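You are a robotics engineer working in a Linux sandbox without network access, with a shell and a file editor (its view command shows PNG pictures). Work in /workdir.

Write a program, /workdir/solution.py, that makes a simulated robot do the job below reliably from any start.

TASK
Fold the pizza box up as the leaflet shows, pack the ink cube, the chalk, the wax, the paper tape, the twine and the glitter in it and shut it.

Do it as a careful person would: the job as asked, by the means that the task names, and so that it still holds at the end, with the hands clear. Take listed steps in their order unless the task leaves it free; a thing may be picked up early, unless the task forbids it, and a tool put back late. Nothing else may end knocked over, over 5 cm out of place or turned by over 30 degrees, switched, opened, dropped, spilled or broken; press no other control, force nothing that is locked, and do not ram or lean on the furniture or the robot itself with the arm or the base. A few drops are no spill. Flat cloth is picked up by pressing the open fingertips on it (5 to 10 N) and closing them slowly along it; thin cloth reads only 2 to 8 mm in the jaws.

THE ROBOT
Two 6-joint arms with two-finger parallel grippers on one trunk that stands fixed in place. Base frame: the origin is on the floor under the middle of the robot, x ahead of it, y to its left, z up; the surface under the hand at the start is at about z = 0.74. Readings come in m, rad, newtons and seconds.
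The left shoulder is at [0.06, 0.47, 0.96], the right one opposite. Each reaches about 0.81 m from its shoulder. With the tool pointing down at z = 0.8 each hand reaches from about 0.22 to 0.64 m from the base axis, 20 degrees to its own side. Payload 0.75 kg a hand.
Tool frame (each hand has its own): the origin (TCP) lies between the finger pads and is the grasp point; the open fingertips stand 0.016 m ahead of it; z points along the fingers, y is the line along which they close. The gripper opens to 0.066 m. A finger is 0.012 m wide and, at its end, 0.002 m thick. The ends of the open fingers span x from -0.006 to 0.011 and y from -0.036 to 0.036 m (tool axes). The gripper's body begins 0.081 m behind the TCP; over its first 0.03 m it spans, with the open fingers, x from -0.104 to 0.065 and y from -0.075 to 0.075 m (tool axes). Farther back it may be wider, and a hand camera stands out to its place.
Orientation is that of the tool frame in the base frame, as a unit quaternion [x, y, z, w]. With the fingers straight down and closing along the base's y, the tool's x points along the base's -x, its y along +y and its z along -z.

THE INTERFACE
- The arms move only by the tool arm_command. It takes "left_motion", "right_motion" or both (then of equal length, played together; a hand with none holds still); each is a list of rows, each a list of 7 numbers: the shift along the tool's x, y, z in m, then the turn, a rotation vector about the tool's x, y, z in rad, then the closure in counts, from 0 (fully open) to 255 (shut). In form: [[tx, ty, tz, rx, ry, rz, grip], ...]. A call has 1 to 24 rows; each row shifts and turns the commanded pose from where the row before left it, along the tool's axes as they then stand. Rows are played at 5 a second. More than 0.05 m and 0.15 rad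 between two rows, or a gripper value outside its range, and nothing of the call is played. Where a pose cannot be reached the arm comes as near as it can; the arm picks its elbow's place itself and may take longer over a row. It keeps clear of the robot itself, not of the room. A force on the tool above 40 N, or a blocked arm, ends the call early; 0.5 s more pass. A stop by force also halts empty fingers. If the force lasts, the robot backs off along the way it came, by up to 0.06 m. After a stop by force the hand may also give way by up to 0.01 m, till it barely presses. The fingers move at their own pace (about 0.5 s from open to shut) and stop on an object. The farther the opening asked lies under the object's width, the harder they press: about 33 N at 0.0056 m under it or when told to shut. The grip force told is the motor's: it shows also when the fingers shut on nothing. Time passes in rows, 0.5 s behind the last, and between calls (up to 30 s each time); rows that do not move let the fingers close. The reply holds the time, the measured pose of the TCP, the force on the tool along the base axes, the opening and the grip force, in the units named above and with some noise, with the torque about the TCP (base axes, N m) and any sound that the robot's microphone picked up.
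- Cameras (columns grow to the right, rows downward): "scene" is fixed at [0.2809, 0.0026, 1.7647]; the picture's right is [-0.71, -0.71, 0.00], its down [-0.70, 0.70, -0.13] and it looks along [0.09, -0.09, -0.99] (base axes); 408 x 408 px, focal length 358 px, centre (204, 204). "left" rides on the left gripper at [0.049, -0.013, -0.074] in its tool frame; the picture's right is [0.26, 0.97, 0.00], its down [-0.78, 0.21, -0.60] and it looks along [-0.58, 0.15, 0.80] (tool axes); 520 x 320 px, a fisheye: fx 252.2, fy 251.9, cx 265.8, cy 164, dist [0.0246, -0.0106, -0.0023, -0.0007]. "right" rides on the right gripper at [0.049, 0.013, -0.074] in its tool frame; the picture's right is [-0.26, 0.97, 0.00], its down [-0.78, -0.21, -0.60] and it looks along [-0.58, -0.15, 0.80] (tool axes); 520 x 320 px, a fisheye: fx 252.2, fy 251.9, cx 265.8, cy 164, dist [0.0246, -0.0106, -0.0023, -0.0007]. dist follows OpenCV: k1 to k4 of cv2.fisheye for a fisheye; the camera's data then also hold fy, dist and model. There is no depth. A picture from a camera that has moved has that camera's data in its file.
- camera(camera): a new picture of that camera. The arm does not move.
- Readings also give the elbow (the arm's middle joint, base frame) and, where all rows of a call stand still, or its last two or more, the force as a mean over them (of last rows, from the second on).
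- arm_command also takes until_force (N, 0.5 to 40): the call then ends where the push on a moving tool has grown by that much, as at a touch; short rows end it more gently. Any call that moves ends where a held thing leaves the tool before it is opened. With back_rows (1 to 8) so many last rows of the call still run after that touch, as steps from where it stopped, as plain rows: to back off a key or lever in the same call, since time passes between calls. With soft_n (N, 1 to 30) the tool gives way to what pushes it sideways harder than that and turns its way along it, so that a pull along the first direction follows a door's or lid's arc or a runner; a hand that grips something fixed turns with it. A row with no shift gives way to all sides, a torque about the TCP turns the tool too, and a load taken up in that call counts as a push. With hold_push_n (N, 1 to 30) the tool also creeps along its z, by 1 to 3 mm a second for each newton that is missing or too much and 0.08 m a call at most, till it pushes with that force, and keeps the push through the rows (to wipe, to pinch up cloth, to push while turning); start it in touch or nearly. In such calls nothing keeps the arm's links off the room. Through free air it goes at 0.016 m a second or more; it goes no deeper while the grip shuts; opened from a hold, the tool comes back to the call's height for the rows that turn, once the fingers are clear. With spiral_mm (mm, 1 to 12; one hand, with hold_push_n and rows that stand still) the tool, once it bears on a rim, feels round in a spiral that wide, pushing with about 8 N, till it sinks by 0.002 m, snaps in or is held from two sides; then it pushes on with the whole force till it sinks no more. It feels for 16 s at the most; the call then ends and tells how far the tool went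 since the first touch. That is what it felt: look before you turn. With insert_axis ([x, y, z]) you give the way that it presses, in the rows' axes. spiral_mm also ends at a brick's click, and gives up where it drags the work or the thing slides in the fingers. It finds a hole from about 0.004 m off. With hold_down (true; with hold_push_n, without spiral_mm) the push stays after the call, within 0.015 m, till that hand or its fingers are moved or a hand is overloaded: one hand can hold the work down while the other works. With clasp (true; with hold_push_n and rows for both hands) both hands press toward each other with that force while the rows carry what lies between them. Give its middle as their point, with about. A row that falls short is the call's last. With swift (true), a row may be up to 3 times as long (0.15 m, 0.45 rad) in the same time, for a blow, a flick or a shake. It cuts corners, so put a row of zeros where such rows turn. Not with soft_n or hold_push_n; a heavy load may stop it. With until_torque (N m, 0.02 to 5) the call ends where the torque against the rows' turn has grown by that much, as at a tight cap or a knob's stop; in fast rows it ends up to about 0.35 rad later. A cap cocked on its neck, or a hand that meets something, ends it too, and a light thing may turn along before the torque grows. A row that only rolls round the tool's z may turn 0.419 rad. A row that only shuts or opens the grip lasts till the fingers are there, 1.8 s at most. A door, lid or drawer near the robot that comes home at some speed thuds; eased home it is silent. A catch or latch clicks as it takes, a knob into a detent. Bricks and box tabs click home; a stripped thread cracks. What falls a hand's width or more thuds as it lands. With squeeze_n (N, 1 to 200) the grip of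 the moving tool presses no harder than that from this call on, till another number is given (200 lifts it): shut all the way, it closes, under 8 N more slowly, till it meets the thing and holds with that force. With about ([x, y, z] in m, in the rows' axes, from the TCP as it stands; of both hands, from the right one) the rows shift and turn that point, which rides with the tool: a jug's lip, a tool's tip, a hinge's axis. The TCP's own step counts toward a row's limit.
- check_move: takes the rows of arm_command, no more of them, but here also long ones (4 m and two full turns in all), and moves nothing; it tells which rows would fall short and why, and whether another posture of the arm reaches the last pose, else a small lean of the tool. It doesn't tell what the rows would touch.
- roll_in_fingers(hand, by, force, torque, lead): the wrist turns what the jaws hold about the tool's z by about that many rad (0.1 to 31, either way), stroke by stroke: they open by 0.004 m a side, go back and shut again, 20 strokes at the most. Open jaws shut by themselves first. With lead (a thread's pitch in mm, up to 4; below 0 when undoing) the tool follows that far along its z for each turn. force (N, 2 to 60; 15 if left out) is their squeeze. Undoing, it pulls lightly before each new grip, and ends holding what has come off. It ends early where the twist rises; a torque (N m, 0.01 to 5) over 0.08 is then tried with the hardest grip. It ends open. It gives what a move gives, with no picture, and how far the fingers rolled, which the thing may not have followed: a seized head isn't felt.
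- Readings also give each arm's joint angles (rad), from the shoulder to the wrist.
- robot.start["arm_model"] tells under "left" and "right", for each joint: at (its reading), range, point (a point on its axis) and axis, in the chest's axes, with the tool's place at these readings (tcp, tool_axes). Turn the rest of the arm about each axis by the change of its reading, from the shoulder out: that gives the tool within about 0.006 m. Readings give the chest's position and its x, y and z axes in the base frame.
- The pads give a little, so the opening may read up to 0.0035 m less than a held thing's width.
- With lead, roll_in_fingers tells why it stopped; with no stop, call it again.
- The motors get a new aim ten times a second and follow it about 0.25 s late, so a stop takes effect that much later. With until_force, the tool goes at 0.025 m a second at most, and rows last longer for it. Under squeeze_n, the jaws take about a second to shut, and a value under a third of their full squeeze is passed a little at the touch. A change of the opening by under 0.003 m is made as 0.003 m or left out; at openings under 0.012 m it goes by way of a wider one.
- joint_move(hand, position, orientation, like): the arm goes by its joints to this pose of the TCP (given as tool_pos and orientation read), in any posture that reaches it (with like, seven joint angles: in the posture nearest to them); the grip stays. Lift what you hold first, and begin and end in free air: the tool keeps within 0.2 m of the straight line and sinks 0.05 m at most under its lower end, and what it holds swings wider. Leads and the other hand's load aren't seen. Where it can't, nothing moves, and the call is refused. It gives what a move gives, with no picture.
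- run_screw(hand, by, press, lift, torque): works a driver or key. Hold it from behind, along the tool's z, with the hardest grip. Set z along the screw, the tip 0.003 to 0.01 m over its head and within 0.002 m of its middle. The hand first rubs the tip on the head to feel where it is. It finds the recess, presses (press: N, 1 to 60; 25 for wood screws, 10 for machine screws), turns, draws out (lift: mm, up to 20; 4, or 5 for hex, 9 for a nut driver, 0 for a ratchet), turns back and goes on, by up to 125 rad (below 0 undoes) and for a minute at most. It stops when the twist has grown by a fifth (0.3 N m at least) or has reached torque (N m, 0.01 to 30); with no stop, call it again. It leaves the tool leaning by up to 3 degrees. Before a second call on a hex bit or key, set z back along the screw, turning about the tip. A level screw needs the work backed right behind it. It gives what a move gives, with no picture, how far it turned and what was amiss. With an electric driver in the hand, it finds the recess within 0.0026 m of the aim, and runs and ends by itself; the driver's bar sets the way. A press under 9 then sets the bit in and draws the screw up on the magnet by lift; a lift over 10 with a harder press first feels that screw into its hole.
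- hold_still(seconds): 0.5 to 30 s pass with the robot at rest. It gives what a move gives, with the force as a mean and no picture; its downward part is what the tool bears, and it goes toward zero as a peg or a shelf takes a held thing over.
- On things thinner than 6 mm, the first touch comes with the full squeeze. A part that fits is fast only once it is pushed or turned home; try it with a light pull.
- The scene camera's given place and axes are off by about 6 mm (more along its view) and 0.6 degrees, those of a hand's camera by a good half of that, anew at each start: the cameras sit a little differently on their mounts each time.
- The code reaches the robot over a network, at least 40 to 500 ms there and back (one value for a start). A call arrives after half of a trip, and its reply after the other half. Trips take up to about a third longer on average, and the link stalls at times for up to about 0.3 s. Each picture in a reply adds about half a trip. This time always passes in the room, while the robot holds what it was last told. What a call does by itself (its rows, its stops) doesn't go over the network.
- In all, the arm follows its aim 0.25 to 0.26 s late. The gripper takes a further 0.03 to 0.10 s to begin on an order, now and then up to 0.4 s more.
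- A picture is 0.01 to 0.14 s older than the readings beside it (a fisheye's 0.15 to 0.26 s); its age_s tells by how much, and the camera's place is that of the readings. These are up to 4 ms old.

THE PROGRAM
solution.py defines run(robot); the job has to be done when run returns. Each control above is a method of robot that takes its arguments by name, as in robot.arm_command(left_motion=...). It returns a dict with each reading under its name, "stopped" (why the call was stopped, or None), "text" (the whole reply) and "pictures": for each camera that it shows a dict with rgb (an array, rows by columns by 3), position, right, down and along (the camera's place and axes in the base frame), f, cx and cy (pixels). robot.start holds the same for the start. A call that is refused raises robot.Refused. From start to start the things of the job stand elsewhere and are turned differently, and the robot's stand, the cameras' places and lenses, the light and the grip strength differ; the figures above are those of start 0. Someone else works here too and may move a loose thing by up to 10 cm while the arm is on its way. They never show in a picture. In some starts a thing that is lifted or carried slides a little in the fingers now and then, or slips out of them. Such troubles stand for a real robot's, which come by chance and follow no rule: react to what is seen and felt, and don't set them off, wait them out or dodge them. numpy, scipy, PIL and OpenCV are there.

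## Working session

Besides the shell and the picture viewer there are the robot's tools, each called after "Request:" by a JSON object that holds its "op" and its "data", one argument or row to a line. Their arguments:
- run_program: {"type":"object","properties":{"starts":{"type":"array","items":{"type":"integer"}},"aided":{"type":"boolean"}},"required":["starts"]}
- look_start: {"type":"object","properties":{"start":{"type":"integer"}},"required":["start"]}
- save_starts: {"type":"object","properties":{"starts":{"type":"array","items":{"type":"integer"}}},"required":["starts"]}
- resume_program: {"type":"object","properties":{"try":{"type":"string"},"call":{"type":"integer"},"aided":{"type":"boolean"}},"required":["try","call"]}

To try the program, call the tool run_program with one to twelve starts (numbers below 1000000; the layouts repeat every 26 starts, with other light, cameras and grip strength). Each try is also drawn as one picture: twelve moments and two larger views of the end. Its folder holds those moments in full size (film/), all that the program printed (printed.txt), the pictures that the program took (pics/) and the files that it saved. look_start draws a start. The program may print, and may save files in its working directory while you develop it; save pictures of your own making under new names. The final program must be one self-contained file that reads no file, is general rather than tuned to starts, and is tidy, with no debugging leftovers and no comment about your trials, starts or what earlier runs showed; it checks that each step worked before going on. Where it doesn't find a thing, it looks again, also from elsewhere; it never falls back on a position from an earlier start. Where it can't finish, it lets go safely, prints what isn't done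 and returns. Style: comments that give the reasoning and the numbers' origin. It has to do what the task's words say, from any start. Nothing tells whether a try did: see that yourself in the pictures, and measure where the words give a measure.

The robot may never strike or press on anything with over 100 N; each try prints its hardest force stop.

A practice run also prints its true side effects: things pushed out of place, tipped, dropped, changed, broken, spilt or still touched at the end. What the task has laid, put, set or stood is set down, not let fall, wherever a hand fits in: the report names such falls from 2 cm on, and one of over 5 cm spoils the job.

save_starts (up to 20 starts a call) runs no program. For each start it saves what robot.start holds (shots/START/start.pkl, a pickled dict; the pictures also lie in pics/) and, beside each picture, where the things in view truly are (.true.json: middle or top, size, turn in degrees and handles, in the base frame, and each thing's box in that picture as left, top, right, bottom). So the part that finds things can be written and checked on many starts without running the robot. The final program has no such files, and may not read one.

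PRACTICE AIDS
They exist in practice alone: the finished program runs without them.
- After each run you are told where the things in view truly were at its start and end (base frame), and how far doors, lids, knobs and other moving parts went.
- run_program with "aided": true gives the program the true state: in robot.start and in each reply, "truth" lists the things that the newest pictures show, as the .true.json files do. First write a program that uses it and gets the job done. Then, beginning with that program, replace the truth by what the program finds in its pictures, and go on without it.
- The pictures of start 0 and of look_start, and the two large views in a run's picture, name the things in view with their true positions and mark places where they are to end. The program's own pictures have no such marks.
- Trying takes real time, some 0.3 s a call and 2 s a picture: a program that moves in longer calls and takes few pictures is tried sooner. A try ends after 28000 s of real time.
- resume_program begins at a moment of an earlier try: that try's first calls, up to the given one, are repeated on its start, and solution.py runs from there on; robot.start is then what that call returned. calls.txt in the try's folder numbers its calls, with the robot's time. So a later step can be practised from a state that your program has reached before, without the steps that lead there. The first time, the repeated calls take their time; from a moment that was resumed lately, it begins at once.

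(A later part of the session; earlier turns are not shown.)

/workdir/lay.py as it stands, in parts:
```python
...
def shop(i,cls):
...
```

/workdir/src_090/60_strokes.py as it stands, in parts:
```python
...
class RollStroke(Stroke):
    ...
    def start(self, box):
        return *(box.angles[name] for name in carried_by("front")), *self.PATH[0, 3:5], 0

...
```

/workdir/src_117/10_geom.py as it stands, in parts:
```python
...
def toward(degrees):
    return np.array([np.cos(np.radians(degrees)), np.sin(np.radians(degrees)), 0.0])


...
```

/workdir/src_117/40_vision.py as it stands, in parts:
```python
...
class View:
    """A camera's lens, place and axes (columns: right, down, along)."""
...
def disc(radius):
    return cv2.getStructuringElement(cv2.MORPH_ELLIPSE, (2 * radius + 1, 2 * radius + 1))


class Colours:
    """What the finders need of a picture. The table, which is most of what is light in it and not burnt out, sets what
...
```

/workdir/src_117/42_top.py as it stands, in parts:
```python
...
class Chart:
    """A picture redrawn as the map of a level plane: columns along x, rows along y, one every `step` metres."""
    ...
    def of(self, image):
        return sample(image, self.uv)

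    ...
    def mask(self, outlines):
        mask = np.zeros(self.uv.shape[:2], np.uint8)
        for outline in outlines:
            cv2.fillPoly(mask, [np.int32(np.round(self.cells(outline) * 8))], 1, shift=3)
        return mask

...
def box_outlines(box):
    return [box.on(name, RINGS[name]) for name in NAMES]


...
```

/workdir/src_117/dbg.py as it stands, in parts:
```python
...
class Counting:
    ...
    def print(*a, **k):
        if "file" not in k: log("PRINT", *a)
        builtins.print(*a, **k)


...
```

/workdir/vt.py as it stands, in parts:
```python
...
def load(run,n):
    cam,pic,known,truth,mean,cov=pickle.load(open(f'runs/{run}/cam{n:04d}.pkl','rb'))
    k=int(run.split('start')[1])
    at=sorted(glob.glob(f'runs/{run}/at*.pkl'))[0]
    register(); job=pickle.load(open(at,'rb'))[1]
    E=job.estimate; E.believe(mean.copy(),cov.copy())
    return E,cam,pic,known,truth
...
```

View /workdir/odd4.png

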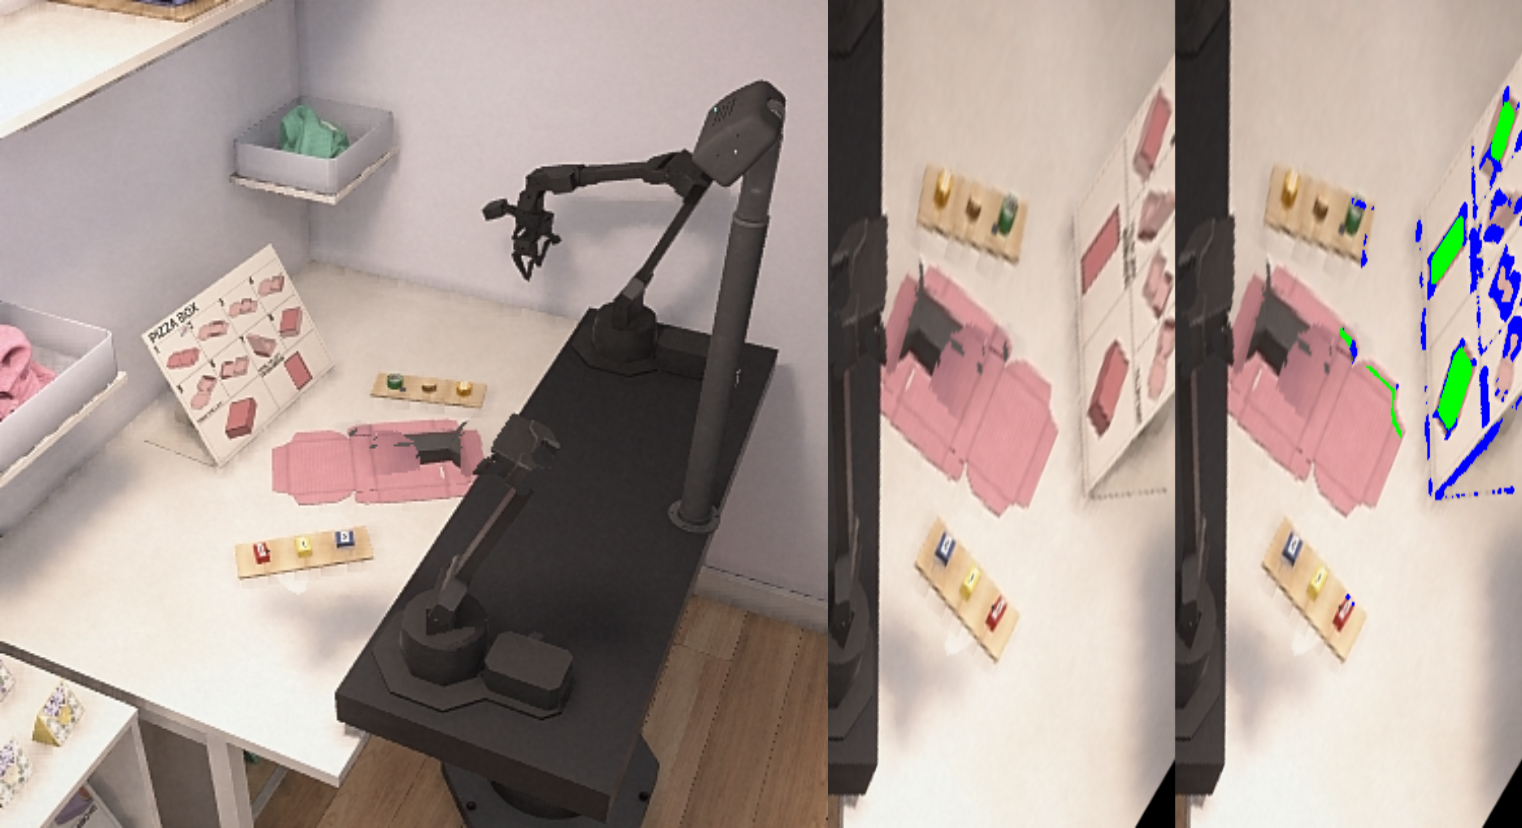

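```bash
cd /workdir && export OMP_NUM_THREADS=1 OPENBLAS_NUM_THREADS=1 && cat > leaf3.py <<'E'
from lay import *
from PIL import Image
import re
def skews(view, colours, known):
    chart = Chart(view)
    lines = cv2.morphologyEx(colours.light, cv2.MORPH_BLACKHAT, disc(2)) / colours.light
    unknown = (cv2.dilate(chart.mask(known), disc(3)) == 0) & (chart.points[..., 0] > 0.5)
    ink = unknown & (chart.of(lines * colours.free) > 0.06)
    parts = cv2.connectedComponents(cv2.dilate(np.uint8(ink), disc(6)))[1]
    sheet = unknown & (parts == np.bincount(parts[ink], minlength=1).argmax())
    strokes, drawings = chart.points[sheet & ink], chart.points[sheet & (chart.of(colours.pink * colours.free) > 0.25)]
    if len(strokes) < 500 or len(drawings) < 100: return None
    A=np.arange(-30,31)
    old=np.array([(np.bincount(np.int32(strokes @ toward(a) / 0.004)) ** 2).sum() for a in A])
    def sharp(a,w):
        h=np.bincount(np.int32(strokes @ toward(a) / 0.003)); h=np.convolve(h,[1,2,1]); return ((h[w:]-h[:-w]) ** 2).sum()
    out=[int(A[old.argmax()])]
    for w in (2,3):
        s=np.array([sharp(a,w) for a in A]); b=A[s.argmax()]; out+= [int(b), round(float(s.max()/s[np.abs(A-b)>6].max()),1)]
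    return out
def pic_of(base):
    j=json.load(open(base+'.json')); j['rgb']=np.array(Image.open(base+'.png').convert('RGB')); return j
items=[(int(re.search(r'start(\d+)',d)[1]), pic_of(sorted(glob.glob(d+'/pics/*scene.png'))[1][:-4])) for r in ('116','110','117','099','093') for d in sorted(glob.glob(f'runs/{r}_*'))]+[(s,pic_of(f'shots/{s}/pics/000_scene')) for s in (1039,1068)]
for s in (57,1039,1068):
    cams=[c for f in sorted(glob.glob(f'runs/117_start{s}/cam*.pkl'))[:14] if (c:=pickle.load(open(f,'rb')))[0]=='scene']
    for a,b in (cams[:2],cams[2:4]):
        both=a[1]['rgb'],b[1]['rgb']; first, second = (cv2.erode(rgb.mean(-1), disc(3)) for rgb in both)
        items.append((s,{**a[1],'rgb':np.where((first > 0.6 * second)[..., None], *both)}))
refs={}
for L in range(26):
    ref=shop(L,Workshop); known=box_outlines(ref.box)+ref.boards
    print(L,[(s,skews(View(pic),Colours(pic,[]),known)) for s,pic in items if s%26==L])
E
python3 leaf3.py; grep -n "" runs/116_start70/calls.txt | sed -n 225,300p | awk '{printf "%s %s %s; ", $1,$2,$4}'; grep -E "slide|plan|survey" runs/117_start70/log.txt | head -24 | cut -c1-220
```

```text
0 [(52, [-13, -13, 6.7, -13, 6.1]), (26, [-13, -13, 4.3, -13, 3.8])]
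1 [(53, [10, 10, 3.9, 10, 3.4]), (27, [10, 10, 2.8, 10, 2.6])]
2 [(54, [5, 5, 3.5, 5, 3.2]), (1068, [4, 5, 3.6, 5, 3.2]), (28, [5, 5, 3.0, 5, 2.7]), (1068, [5, 5, 6.7, 5, 5.8]), (1068, [4, 5, 3.6, 5, 3.2]), (1068, [4, 5, 3.8, 5, 3.4])]
3 [(55, [-9, -9, 6.4, -9, 5.6]), (29, [-10, -10, 4.2, -10, 3.6])]
4 [(56, [-10, -10, 4.9, -10, 4.5]), (30, [-11, -11, 4.2, -11, 3.8])]
5 [(57, [0, -4, 1.8, -4, 1.8]), (57, [0, -4, 1.8, -4, 1.8]), (31, [-4, -4, 4.8, -4, 4.3]), (57, [0, -4, 1.8, -4, 1.8]), (57, [0, -4, 2.0, -4, 2.0])]
6 [(58, [11, 11, 4.0, 11, 3.6]), (32, [11, 11, 4.5, 11, 4.0])]
7 [(59, [-13, -12, 3.0, -13, 2.8]), (33, [-11, -11, 3.8, -11, 3.3])]
8 [(60, [2, 2, 3.5, 2, 3.1])]
9 [(61, [2, 2, 4.2, 2, 3.6]), (35, [3, 3, 3.7, 3, 3.4])]
10 [(62, [-9, -9, 3.8, -9, 3.3]), (62, [-9, -9, 3.9, -9, 3.4])]
11 [(63, [-3, -3, 3.5, -3, 3.0])]
12 [(64, [-11, -11, 1.5, -11, 1.3]), (38, [-12, -12, 3.1, -12, 2.8])]
13 [(65, [-7, -7, 2.7, -7, 2.3]), (65, [-7, -7, 2.7, -7, 2.3])]
14 [(66, [-9, -9, 3.0, -9, 2.8]), (66, [-9, -9, 3.0, -9, 2.8])]
15 [(67, [2, 2, 3.9, 2, 3.7]), (67, [2, 2, 3.9, 2, 3.7]), (41, [3, 3, 3.1, 3, 2.8]), (41, [3, 3, 3.1, 3, 2.8])]
16 [(68, [5, 5, 4.7, 5, 4.6])]
17 [(69, [0, 18, 3.4, 18, 3.1])]
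18 [(70, [1, 1, 6.4, 1, 5.5]), (70, [1, 1, 6.5, 1, 5.6]), (44, [0, 1, 5.8, 1, 5.1])]
19 [(71, [7, 7, 2.7, 7, 2.6]), (45, [7, 7, 2.3, 7, 2.1])]
20 [(72, [5, 5, 3.1, 5, 2.9]), (46, [6, 6, 3.4, 6, 3.0])]
21 [(73, [-2, -2, 5.1, -2, 4.3]), (47, [-2, -2, 2.5, -2, 2.4])]
22 [(48, [7, 7, 3.6, 7, 3.3])]
23 [(49, [2, 2, 4.9, 2, 4.2])]
24 [(50, [-5, -5, 3.5, -5, 3.3])]
25 [(1039, [-7, -7, 4.3, -7, 3.9]), (51, [-7, -7, 2.9, -7, 2.4]), (1039, [-7, -7, 4.2, -7, 3.8]), (1039, [-7, -7, 4.3, -7, 3.9]), (1039, [-7, -7, 4.4, -7, 3.9])]
225:225 617.2 arm_command; 226:226 618.5 arm_command; 227:227 619.7 arm_command; 228:228 621.0 arm_command; 229:229 622.3 arm_command; 230:230 623.5 arm_command; 231:231 624.8 arm_command; 232:232 626.0 arm_command; 233:233 627.2 arm_command; 234:234 628.5 arm_command; 235:235 630.4 arm_command; 236:236 631.6 arm_command; 237:237 631.9 camera; 238:238 638.1 arm_command; 239:239 640.5 arm_command; 240:240 642.5 arm_command; 241:241 644.1 arm_command; 242:242 645.8 arm_command; 243:243 648.9 arm_command; 244:244 650.9 arm_command; 245:245 652.6 arm_command; 246:246 658.3 arm_command; 247:247 659.4 arm_command; 248:248 662.2 hold_still; 249:249 665.3 arm_command; 250:250 667.0 arm_command; 251:251 667.3 camera; 252:252 670.4 arm_command; 253:253 688.8 arm_command; 254:254 690.8 arm_command; 255:255 691.8 arm_command; 256:256 697.0 arm_command; 257:257 700.6 arm_command; 258:258 701.0 camera; 259:259 703.9 camera; 260:260 713.4 arm_command; 261:261 713.7 camera; 262:262 733.3 arm_command; 263:263 733.6 camera; 264:264 736.1 camera; 265:265 746.0 arm_command; 266:266 746.3 camera; 267:267 765.2 arm_command; 268:268 765.5 camera; 269:269 768.1 camera; 270:270 777.1 arm_command; 271:271 777.4 camera; 272:272 795.0 arm_command; 273:273 795.3 camera; 274:274 796.0 camera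; 275:275 799.0 arm_command; 276:276 802.2 arm_command; 277:277 807.5 arm_command; 278:278 809.3 arm_command; 279:279 811.1 arm_command; 280:280 811.5 camera; 281:281 833.9 arm_command; 282:282 839.4 arm_command; 283:283 839.7 camera; 284:284 842.3 arm_command; 285:285 843.8 arm_command; 286:286 849.5 arm_command; 287:287 851.0 arm_command; 288:288 851.3 camera; 289:289 852.0 camera; 290:290 853.8 arm_command; 291:291 855.5 arm_command; 292:292 857.6 arm_command; 293:293 859.5 arm_command; 294:294 861.4 arm_command; 295:295 863.2 arm_command; 296:296 865.6 arm_command; 297:297 867.5 arm_command; 298:298 869.4 arm_command; 299:299 870.4 arm_command; 300:300 872.6 arm_command; [3] survey [368. -68. -16.] 0.99 [-0.8 -2.2  0.1] boards 2 leaflet [[652.0, -364.0], [644.0, 104.0]] ink c:0.84/4 chalk:0.92/3 wax:0.79/5 paper:0.91/3 twine:0.94/3 glitt:0.95/4 4.9s
[24] survey [370. -66. -16.] 0.99 [ 1.2  0.2 -0.3] boards 2 leaflet [[653.0, -364.0], [645.0, 105.0]] ink c:0.85/2 chalk:0.93/1 wax:0.79/3 paper:0.94/1 twine:0.94/1 glitt:0.94/2 4.9s
[24] plan side- right 0.79 st=0 sw=0 flip=1 up= end=147 [370. -66. -16.] [array([-0., 28.,  4.])] 0.8s
[61] slide [372. -63. -16.] by [-30. -60.  16.] bow 0
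      [67] slide r [  1. -89.  26.] lag [ 1. -0.  1.] F [2. 2. 3.] o 30 | s-=84 fe-=-13 be-=-13 [2.1 0.3 0. ]
      [68] slide r [  1. -90.  25.] lag [ 1. -1. -1.] F [-3. -2.  3.] o 2 | s-=84 fe-=-13 be-=-13 [2.1 1.3 0. ]
      [69] slide r [  14. -151.   25.] lag [ 1.  1. -1.] F [ 6.  6. -6.] o 2 | s-=84 fe-=-13 be-=-13 [ 28.1  59.3 -16. ]
      [70] slide r [  1. -89.  25.] lag [ 1. -1.  0.] F [ 5.  4. -4.] o 30 | s-=84 fe-=-13 be-=-13 [-1.6 -0.5  0. ]
      [71] slide r [  2. -90.  75.] lag [ 1. -1. -1.] F [-1.  0. -7.] o 66 | s-=84 fe-=-13 be-=-13 [-1.6 -0.5  0. ]
[72] plan side+ left 0.91 st=0 sw=-30 flip=1 up= end=147 [ 344. -122.   -1.] [array([20., -8.,  6.])] 10.8s
[111] slide [ 345. -124.   -1.] by [ 0. 45.  0.] bow 0
      [117] slide r [  1. -90.  25.] lag [ 1. -1. -1.] F [-1. -1.  3.] o 30 | s+=85 s-=84 fe-=-13 be-=-13 [ 1.  -0.  -0.6]
      [118] slide r [  1. -90.  24.] lag [ 1. -1. -1.] F [-1.  1.  3.] o 2 | s+=85 s-=84 fe-=-13 be-=-13 [ 1.  -0.  -0.6]
      [119] slide r [ -0. -45.  25.] lag [ 0. -1. -0.] F [-6. -7.  2.] o 2 | s+=85 s-=84 fe-=-13 be-=-13 [  2.  -45.   -0.6]
      [120] slide r [  0. -89.  25.] lag [ 0.  0. -0.] F [-2. -1.  3.] o 30 | s+=85 s-=84 fe-=-13 be-=-13 [ 1.9  0.8 -0.8]
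      [121] slide r [  0. -89.  75.] lag [ 0.  0. -0.] F [ 1.  1. -6.] o 66 | s+=85 s-=84 fe-=-13 be-=-13 [ 1.9  0.8 -0.8]
[122] plan front ear- right 0.79 st=0 sw=0 flip=-1 up=78 end=151 [345. -80.  -1.] [array([25.,  5.,  4.])] 3.8s
[141] plan back ear- right 1.06 st=0 sw=0 flip=1 up=70 end=151 [346. -80.  -1.] [array([-0., 35.,  4.])] 0.8s
[158] plan front ear+ left 0.81 st=0 sw=0 flip=1 up=70 end=151 [344. -79.  -1.] [array([25., -5.,  4.])] 0.8s
[177] slide [343. -80.  -1.] by [-30.  30.   0.] bow 0
      [183] slide l [ 0. 90. 24.] lag [ 0.  1. -2.] F [-4.  6.  2.] o 30 | s+=84 fe+=86 be+=-12 be-=86 [ 2.4 -0.  -0.4]
      [184] slide l [ 0. 90. 22.] lag [ 0.  2. -4.] F [ 1. -1.  4.] o 2 | s+=85 fe+=86 be+=-12 be-=86 [ 2.4 -2.  -0.4]
      [185] slide l [-30. 117.  25.] lag [ 1. -1. -0.] F [  8. -12.  -5.] o 2 | s+=84 fe+=86 be+=-12 be-=86 [ 32.4 -29.   -0.4]
      [186] slide l [-0. 88. 25.] lag [-0. -1. -0.] F [  8. -12.  -6.] o 30 | s+=84 fe+=86 be+=-12 be-=86 [ 2.4  1.  -0.4]
```

```bash
cd /workdir; ls; wc -l src/*.py; cat final.sh; cat mk.sh; diff -rq src src_117
```

```text
__pycache__
an1.py
an2.py
an3.py
an4.py
an5.py
an6.py
an7.py
boxm.py
cam0.py
cams.py
dry.py
e1.py
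e2.py
ed.py
ex
f2a.txt
f2b.txt
f_a.txt
f_b.txt
fake.py
fake1.txt
fake2.py
final.sh
fits.pkl
homes.py
kin.py
last.sh
lay.py
leaf2.py
leaf3.py
lg.sh
lib0.py
lifts.py
mk.sh
mont.py
obl.py
odd.png
odd2.png
odd3.png
odd4.png
old
par.sh
pics
pics.py
rl.sh
runs
seg.sh
shots
solution.py
solution_116.py
src
src_073
src_077
src_085
src_086
src_090
src_092
src_099
src_110
src_116
src_117
src_old
start0
t1.py
t10.py
t11.py
t12.py
t13.py
t14.py
t15.py
t16.py
t17.py
t18.py
t2.py
t20.py
t21.py
t22.py
t22.sh
t23.py
t24.py
t25.py
t26.py
t27.py
t28.py
t29.py
t3.py
t30.py
t31.py
t32.py
t33.py
t34.py
t35.py
t36.py
t37.py
t4.py
t40.py
t41.py
t5.py
t6.py
t7.py
t8.py
t9.py
t_ik.py
t_lay.py
t_plan.py
top.py
v
v57.png
vt.py
    12 src/05_head.py
    91 src/10_geom.py
   184 src/20_arm.py
   138 src/25_hull.py
   190 src/30_box.py
   148 src/40_vision.py
   171 src/42_top.py
   174 src/45_estimate.py
   109 src/50_hands.py
   408 src/60_strokes.py
   458 src/70_job.py
   350 src/80_fold.py
   207 src/85_pack.py
    84 src/90_run.py
   215 src/dbg.py
  2939 total
#!/bin/bash
cd /workdir; cat src/[0-9]*.py > solution.py; python3 -m py_compile solution.py; wc solution.py
#!/bin/bash
# usage: mk.sh experiment.py  -> solution.py
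cd /workdir; cat src/[0-9]*.py src/dbg.py "$@" > solution.py; python3 -m py_compile solution.py
```

```bash
cd /workdir; cat src/42_top.py; cat leaf3.py
```

```text
# ---------------------------------------------------------------- the table from above

BOARD = np.array([0.24, 0.085, 0.008])   # the two boards that the things lie on, as measured in pictures


class Chart:
    """A picture redrawn as the map of a level plane: columns along x, rows along y, one every `step` metres."""

    def __init__(self, view, z=TABLE_Z, low=(0.12, -0.62), high=(0.92, 0.62), step=0.003):
        self.view, self.z, self.low, self.step = view, z, np.array(low), step
        x, y = (np.arange(a, b, step) for a, b in zip(low, high))
        self.points = np.stack(np.broadcast_arrays(x, y[:, None], z), -1)
        self.uv = view.project(self.points)

    def of(self, image):
        return sample(image, self.uv)

    def cells(self, points):
        """Where points at any height show on the map."""
        eye = self.view.position
        on_plane = eye + (points - eye) * (eye[2] - self.z) / (eye[2] - points[..., 2:])
        return (on_plane[..., :2] - self.low) / self.step

    def mask(self, outlines):
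        mask = np.zeros(self.uv.shape[:2], np.uint8)
        for outline in outlines:
            cv2.fillPoly(mask, [np.int32(np.round(self.cells(outline) * 8))], 1, shift=3)
        return mask

    def match(self, evidence, outlines, pivot, turns_tried):
        """The move (x, y, degrees about the pivot) that best lays a shape on evidence between 1 (for it) and -1
        (against it), with nothing for it in a margin around; the score of that move, and that of none."""
        best, still = (-np.inf, None), 0.0
        for degrees in turns_tried:
            mask = self.mask([(outline - pivot) @ about(UP, degrees).T + pivot for outline in outlines])
            wider = cv2.dilate(mask, disc(4))
            x, y, width, height = cv2.boundingRect(wider)
            kernel = np.float32(2.0 * mask - wider)[y:y + height, x:x + width] / wider.sum()
            scores = cv2.filter2D(evidence, -1, kernel, borderType=cv2.BORDER_CONSTANT)
            here = np.array([x + width // 2, y + height // 2])
            _, score, _, there = cv2.minMaxLoc(scores)
            best = max(best, (score, [*(there - here) * self.step, degrees]), key=lambda pair: pair[0])
            still = scores[here[1], here[0]] if degrees == 0 else still
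        return np.array(best[1]), best[0], still


def box_outlines(box):
    return [box.on(name, RINGS[name]) for name in NAMES]


def find_box(view, colours, box, turns_tried):
    """The move that lays the box best on what is pink in the scene picture, its score, that of no move, and how much
    pink it then accounts for. Only the last compares between shapes: a shut box fits an open one's lid, too."""
    chart = Chart(view)
    evidence = chart.of(np.clip((colours.pink - 0.17) / 0.1, -1, 1) * colours.free)
    move, score, still = chart.match(evidence, box_outlines(box), box.origin, turns_tried)
    return move, score, still, evidence[chart.mask(box_outlines(box.slid(move))) > 0].sum()


def rectangle(length, width):
    return np.array([(-1, -1, 0), (1, -1, 0), (1, 1, 0), (-1, 1, 0)]) * [length / 2, width / 2, 0]


def find_boards(view, colours):
    """The corners of the two boards' tops. Wood is warmer than the table, and not pink."""
    chart, middle = Chart(view, TABLE_Z + BOARD[2]), np.array([0.45, 0, TABLE_Z + BOARD[2]])
    wood = np.where(colours.pink > 0.17, -1, np.clip((colours.warm - 0.13) / 0.06, -1, 1)) * colours.free
    evidence, boards = chart.of(np.float32(wood)), []
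    evidence[chart.points[..., 0] > 0.72] = -1
    for _ in range(2):
        move, score, _ = chart.match(evidence, [middle + rectangle(*BOARD[:2])], middle, np.arange(-90, 90, 2))
        if score > 0.45:
            boards.append(middle + [*move[:2], 0] + rectangle(*BOARD[:2]) @ about(UP, move[2]).T)
            evidence[chart.mask(boards) > 0] = -1
    return boards


def find_leaflet(view, colours, known):
    """The ends of the leaflet's foot. It is as white as the table, but full of thin dark lines, most of them level."""
    chart = Chart(view)
    lines = cv2.morphologyEx(colours.light, cv2.MORPH_BLACKHAT, disc(2)) / colours.light
    unknown = (cv2.dilate(chart.mask(known), disc(3)) == 0) & (chart.points[..., 0] > 0.5)
    ink = unknown & (chart.of(lines * colours.free) > 0.06)
    parts = cv2.connectedComponents(cv2.dilate(np.uint8(ink), disc(6)))[1]
    sheet = unknown & (parts == np.bincount(parts[ink], minlength=1).argmax())
    strokes, drawings = chart.points[sheet & ink], chart.points[sheet & (chart.of(colours.pink * colours.free) > 0.25)]
    if len(strokes) < 500 or len(drawings) < 100:
        return None
    skew = max(range(-30, 31), key=lambda a: (np.bincount(np.int32(strokes @ toward(a) / 0.004)) ** 2).sum())
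    back, along = toward(skew), toward(skew + 90)
    foot = np.percentile(drawings @ back, 0.3) - 0.022       # the lowest drawing shows this far beyond the foot
    # The sheet leans back by about half its height, and is some 2 cm wider on each side than what is drawn on it.
    normal, rays = back - 0.5 * UP, strokes - view.position
    strokes = view.position + rays * ((foot - 0.5 * TABLE_Z - view.position @ normal) / (rays @ normal))[:, None]
    return [foot * back + end * along + TABLE_Z * UP for end in np.percentile(strokes @ along, [0, 100]) + [-0.025, 0.025]]


# Length, width (0 for a round thing) and height in mm; the colour of the top as log(red / green) and
# log(blue / green); and that of its middle and of its side where they tell it from shade or wood. All as measured in
# pictures.
Thing = namedtuple("Thing", "name length width height tint middle side", defaults=[None, None])
WHITE, WOOD, PINK = (-0.03, 0.04), (0.08, -0.15), (0.31, 0.07)
THINGS = [Thing("ink cube", 32, 32, 19, (-0.23, 0.49), WHITE), Thing("chalk", 36, 24, 18, (0.03, -0.62), WHITE),
          Thing("wax", 36, 24, 18, (0.9, 0.07), WHITE), Thing("paper tape", 35, 0, 18, (-0.55, -0.33)),
          Thing("twine", 34, 0, 19, WOOD, WOOD, (0.32, -0.36)), Thing("glitter", 34, 0, 19, (0.19, -0.68), WHITE)]
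Sighting = namedtuple("Sighting", "score foot yaw")      # foot: the middle of the thing's underside


def top_rim(thing):
    """Points around a thing's top and the outward normals there, from its middle and with its length along x."""
    if not thing.width:
        normals = np.array([toward(a) for a in range(0, 360, 15)])
        return normals * thing.length / 2 * MM, normals
    normals = np.repeat([toward(a) for a in range(0, 360, 90)], 6, 0)
    points = normals + np.cross(UP, normals) * np.tile(np.linspace(-0.8, 0.8, 6), 4)[:, None]
    return points * [thing.length / 2 * MM, thing.width / 2 * MM, 0], normals


def find_thing(view, colours, thing, near, radius, taken=()):
    """The best sighting of a thing that stands as high as `near`, within `radius` of it and not where others do. It
    scores by the share of the rim that has the thing's colour inside and an edge on it."""
    tint = np.log(colours.rgb[..., ::2] / colours.rgb[..., 1:2])
    pixel = np.linalg.norm(near - view.position) / view.picture["f"]
    # Shade deepens a colour; blur thins it with the label's white or the board's wood, the more so from afar.
    weakest = np.interp(pixel, [1 * MM, 2.5 * MM], [0.6, 0.35])
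    shades = [np.multiply(thing.tint, s) + np.multiply(WOOD, (1 - s) * w)
              for s in np.geomspace(weakest, 1.5, 10) for w in ((0, 0.7) if s < 1 else (0,))]
    off = np.min([np.abs(tint - shade).max(-1) / (0.03 + 0.1 * np.linalg.norm(shade)) for shade in shades], 0)
    alike = np.float32(np.clip(2 - off, 0, 1) * (np.abs(tint - PINK).max(-1) > 0.08))
    logs, top = np.float32(np.log(colours.rgb)), thing.height * MM * UP

    def shows(colour, points):
        return np.clip(2 - np.abs(sample(tint, view.project(points)) - colour).max(-1) / 0.1, 0, 1)

    def edge_at(rims, gaps):
        inner, outer = (sample(logs, view.project(rims + way * gaps)) for way in (-1, 1))
        return np.abs(outer - inner).max(-1) * (outer[..., 0] > 0)

    def scores(feet, yaw, gap):
        points, normals = (part @ about(UP, yaw).T for part in top_rim(thing))
        rims = feet[:, None] + points
        facing = ((view.position - rims) * normals).sum(-1) / np.linalg.norm(view.position - near)
        # Glare can bleach all of a top but its rounded edge.
        inside = np.maximum(*(sample(alike, view.project(rims + top - normals * max(mm * MM, pixel))) for mm in (0.9, 2.5)))
        edge = np.maximum(edge_at(rims + top, gap * normals), edge_at(rims, gap * normals) * (facing > 0))
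        score = (inside * edge ** 2 / (edge ** 2 + 0.05 ** 2)).mean(1)
        if thing.middle and pixel < 1.5 * MM:
            score *= 0.5 + 0.5 * shows(thing.middle, feet[:, None] + top + 0.2 * points[::4]).mean(1)
        if thing.side and pixel < 1.5 * MM:
            weights = np.clip(facing / 0.1 - 1, 0, 1)
            score *= 0.5 + 0.5 * ((weights * shows(thing.side, rims + top / 2)).sum(1) + 0.8) / (weights.sum(1) + 1)
        for other in taken:
            score *= np.linalg.norm((feet - other)[:, :2], axis=1) > 0.02
        return score

    def best(feet, yaws, gap):
        table = np.array([scores(feet, yaw, max(gap, pixel)) for yaw in yaws])
        i, j = np.unravel_index(table.argmax(), table.shape)
        return Sighting(table[i, j], feet[j], yaws[i])

    chart = Chart(view, near[2] + top[2], near[:2] - radius, near[:2] + radius)
    yaws = np.arange(0, 180, 15) if thing.width else [0]
    patch = cv2.blur(chart.of(alike), (11, 11)) - 0.7 * cv2.blur(chart.of(alike), (21, 21))
    likely = np.argsort(-patch, axis=None)[:6000 // len(yaws)]
    found = best(chart.points.reshape(-1, 3)[likely] - top, yaws, 2 * MM)
    for step in (1.5, 0.5):
        around = np.array([(x, y, 0) for x, y in product(range(-2, 3), repeat=2)]) * step * MM
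        found = best(found.foot + around, found.yaw + 3 * step * np.arange(-2, 3) if thing.width else [0], 1.2 * MM)
    return found
from lay import *
from PIL import Image
import re
def skews(view, colours, known):
    chart = Chart(view)
    lines = cv2.morphologyEx(colours.light, cv2.MORPH_BLACKHAT, disc(2)) / colours.light
    unknown = (cv2.dilate(chart.mask(known), disc(3)) == 0) & (chart.points[..., 0] > 0.5)
    ink = unknown & (chart.of(lines * colours.free) > 0.06)
    parts = cv2.connectedComponents(cv2.dilate(np.uint8(ink), disc(6)))[1]
    sheet = unknown & (parts == np.bincount(parts[ink], minlength=1).argmax())
    strokes, drawings = chart.points[sheet & ink], chart.points[sheet & (chart.of(colours.pink * colours.free) > 0.25)]
    if len(strokes) < 500 or len(drawings) < 100: return None
    A=np.arange(-30,31)
    old=np.array([(np.bincount(np.int32(strokes @ toward(a) / 0.004)) ** 2).sum() for a in A])
    def sharp(a,w):
        h=np.bincount(np.int32(strokes @ toward(a) / 0.003)); h=np.convolve(h,[1,2,1]); return ((h[w:]-h[:-w]) ** 2).sum()
    out=[int(A[old.argmax()])]
    for w in (2,3):
        s=np.array([sharp(a,w) for a in A]); b=A[s.argmax()]; out+= [int(b), round(float(s.max()/s[np.abs(A-b)>6].max()),1)]
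    return out
def pic_of(base):
    j=json.load(open(base+'.json')); j['rgb']=np.array(Image.open(base+'.png').convert('RGB')); return j
items=[(int(re.search(r'start(\d+)',d)[1]), pic_of(sorted(glob.glob(d+'/pics/*scene.png'))[1][:-4])) for r in ('116','110','117','099','093') for d in sorted(glob.glob(f'runs/{r}_*'))]+[(s,pic_of(f'shots/{s}/pics/000_scene')) for s in (1039,1068)]
for s in (57,1039,1068):
    cams=[c for f in sorted(glob.glob(f'runs/117_start{s}/cam*.pkl'))[:14] if (c:=pickle.load(open(f,'rb')))[0]=='scene']
    for a,b in (cams[:2],cams[2:4]):
        both=a[1]['rgb'],b[1]['rgb']; first, second = (cv2.erode(rgb.mean(-1), disc(3)) for rgb in both)
        items.append((s,{**a[1],'rgb':np.where((first > 0.6 * second)[..., None], *both)}))
refs={}
for L in range(26):
    ref=shop(L,Workshop); known=box_outlines(ref.box)+ref.boards
    print(L,[(s,skews(View(pic),Colours(pic,[]),known)) for s,pic in items if s%26==L])
```

```bash
cd /workdir; ls runs/116_start69/pics | head -8; python3 - <<'E'
from PIL import Image
import glob
fs=sorted(glob.glob('runs/116_start69/pics/*scene.png'))
im=Image.open(fs[1]).resize((1020,1020),Image.LANCZOS); im.save('v/69.png')
E
grep -i leaflet runs/116_start69/*.txt | head; grep -il leaflet shots/*/pics/000_scene.true.json | head -3
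```

```text
000_left.json
000_left.png
000_right.json
000_right.png
000_scene.json
000_scene.png
003_scene.json
003_scene.png
```

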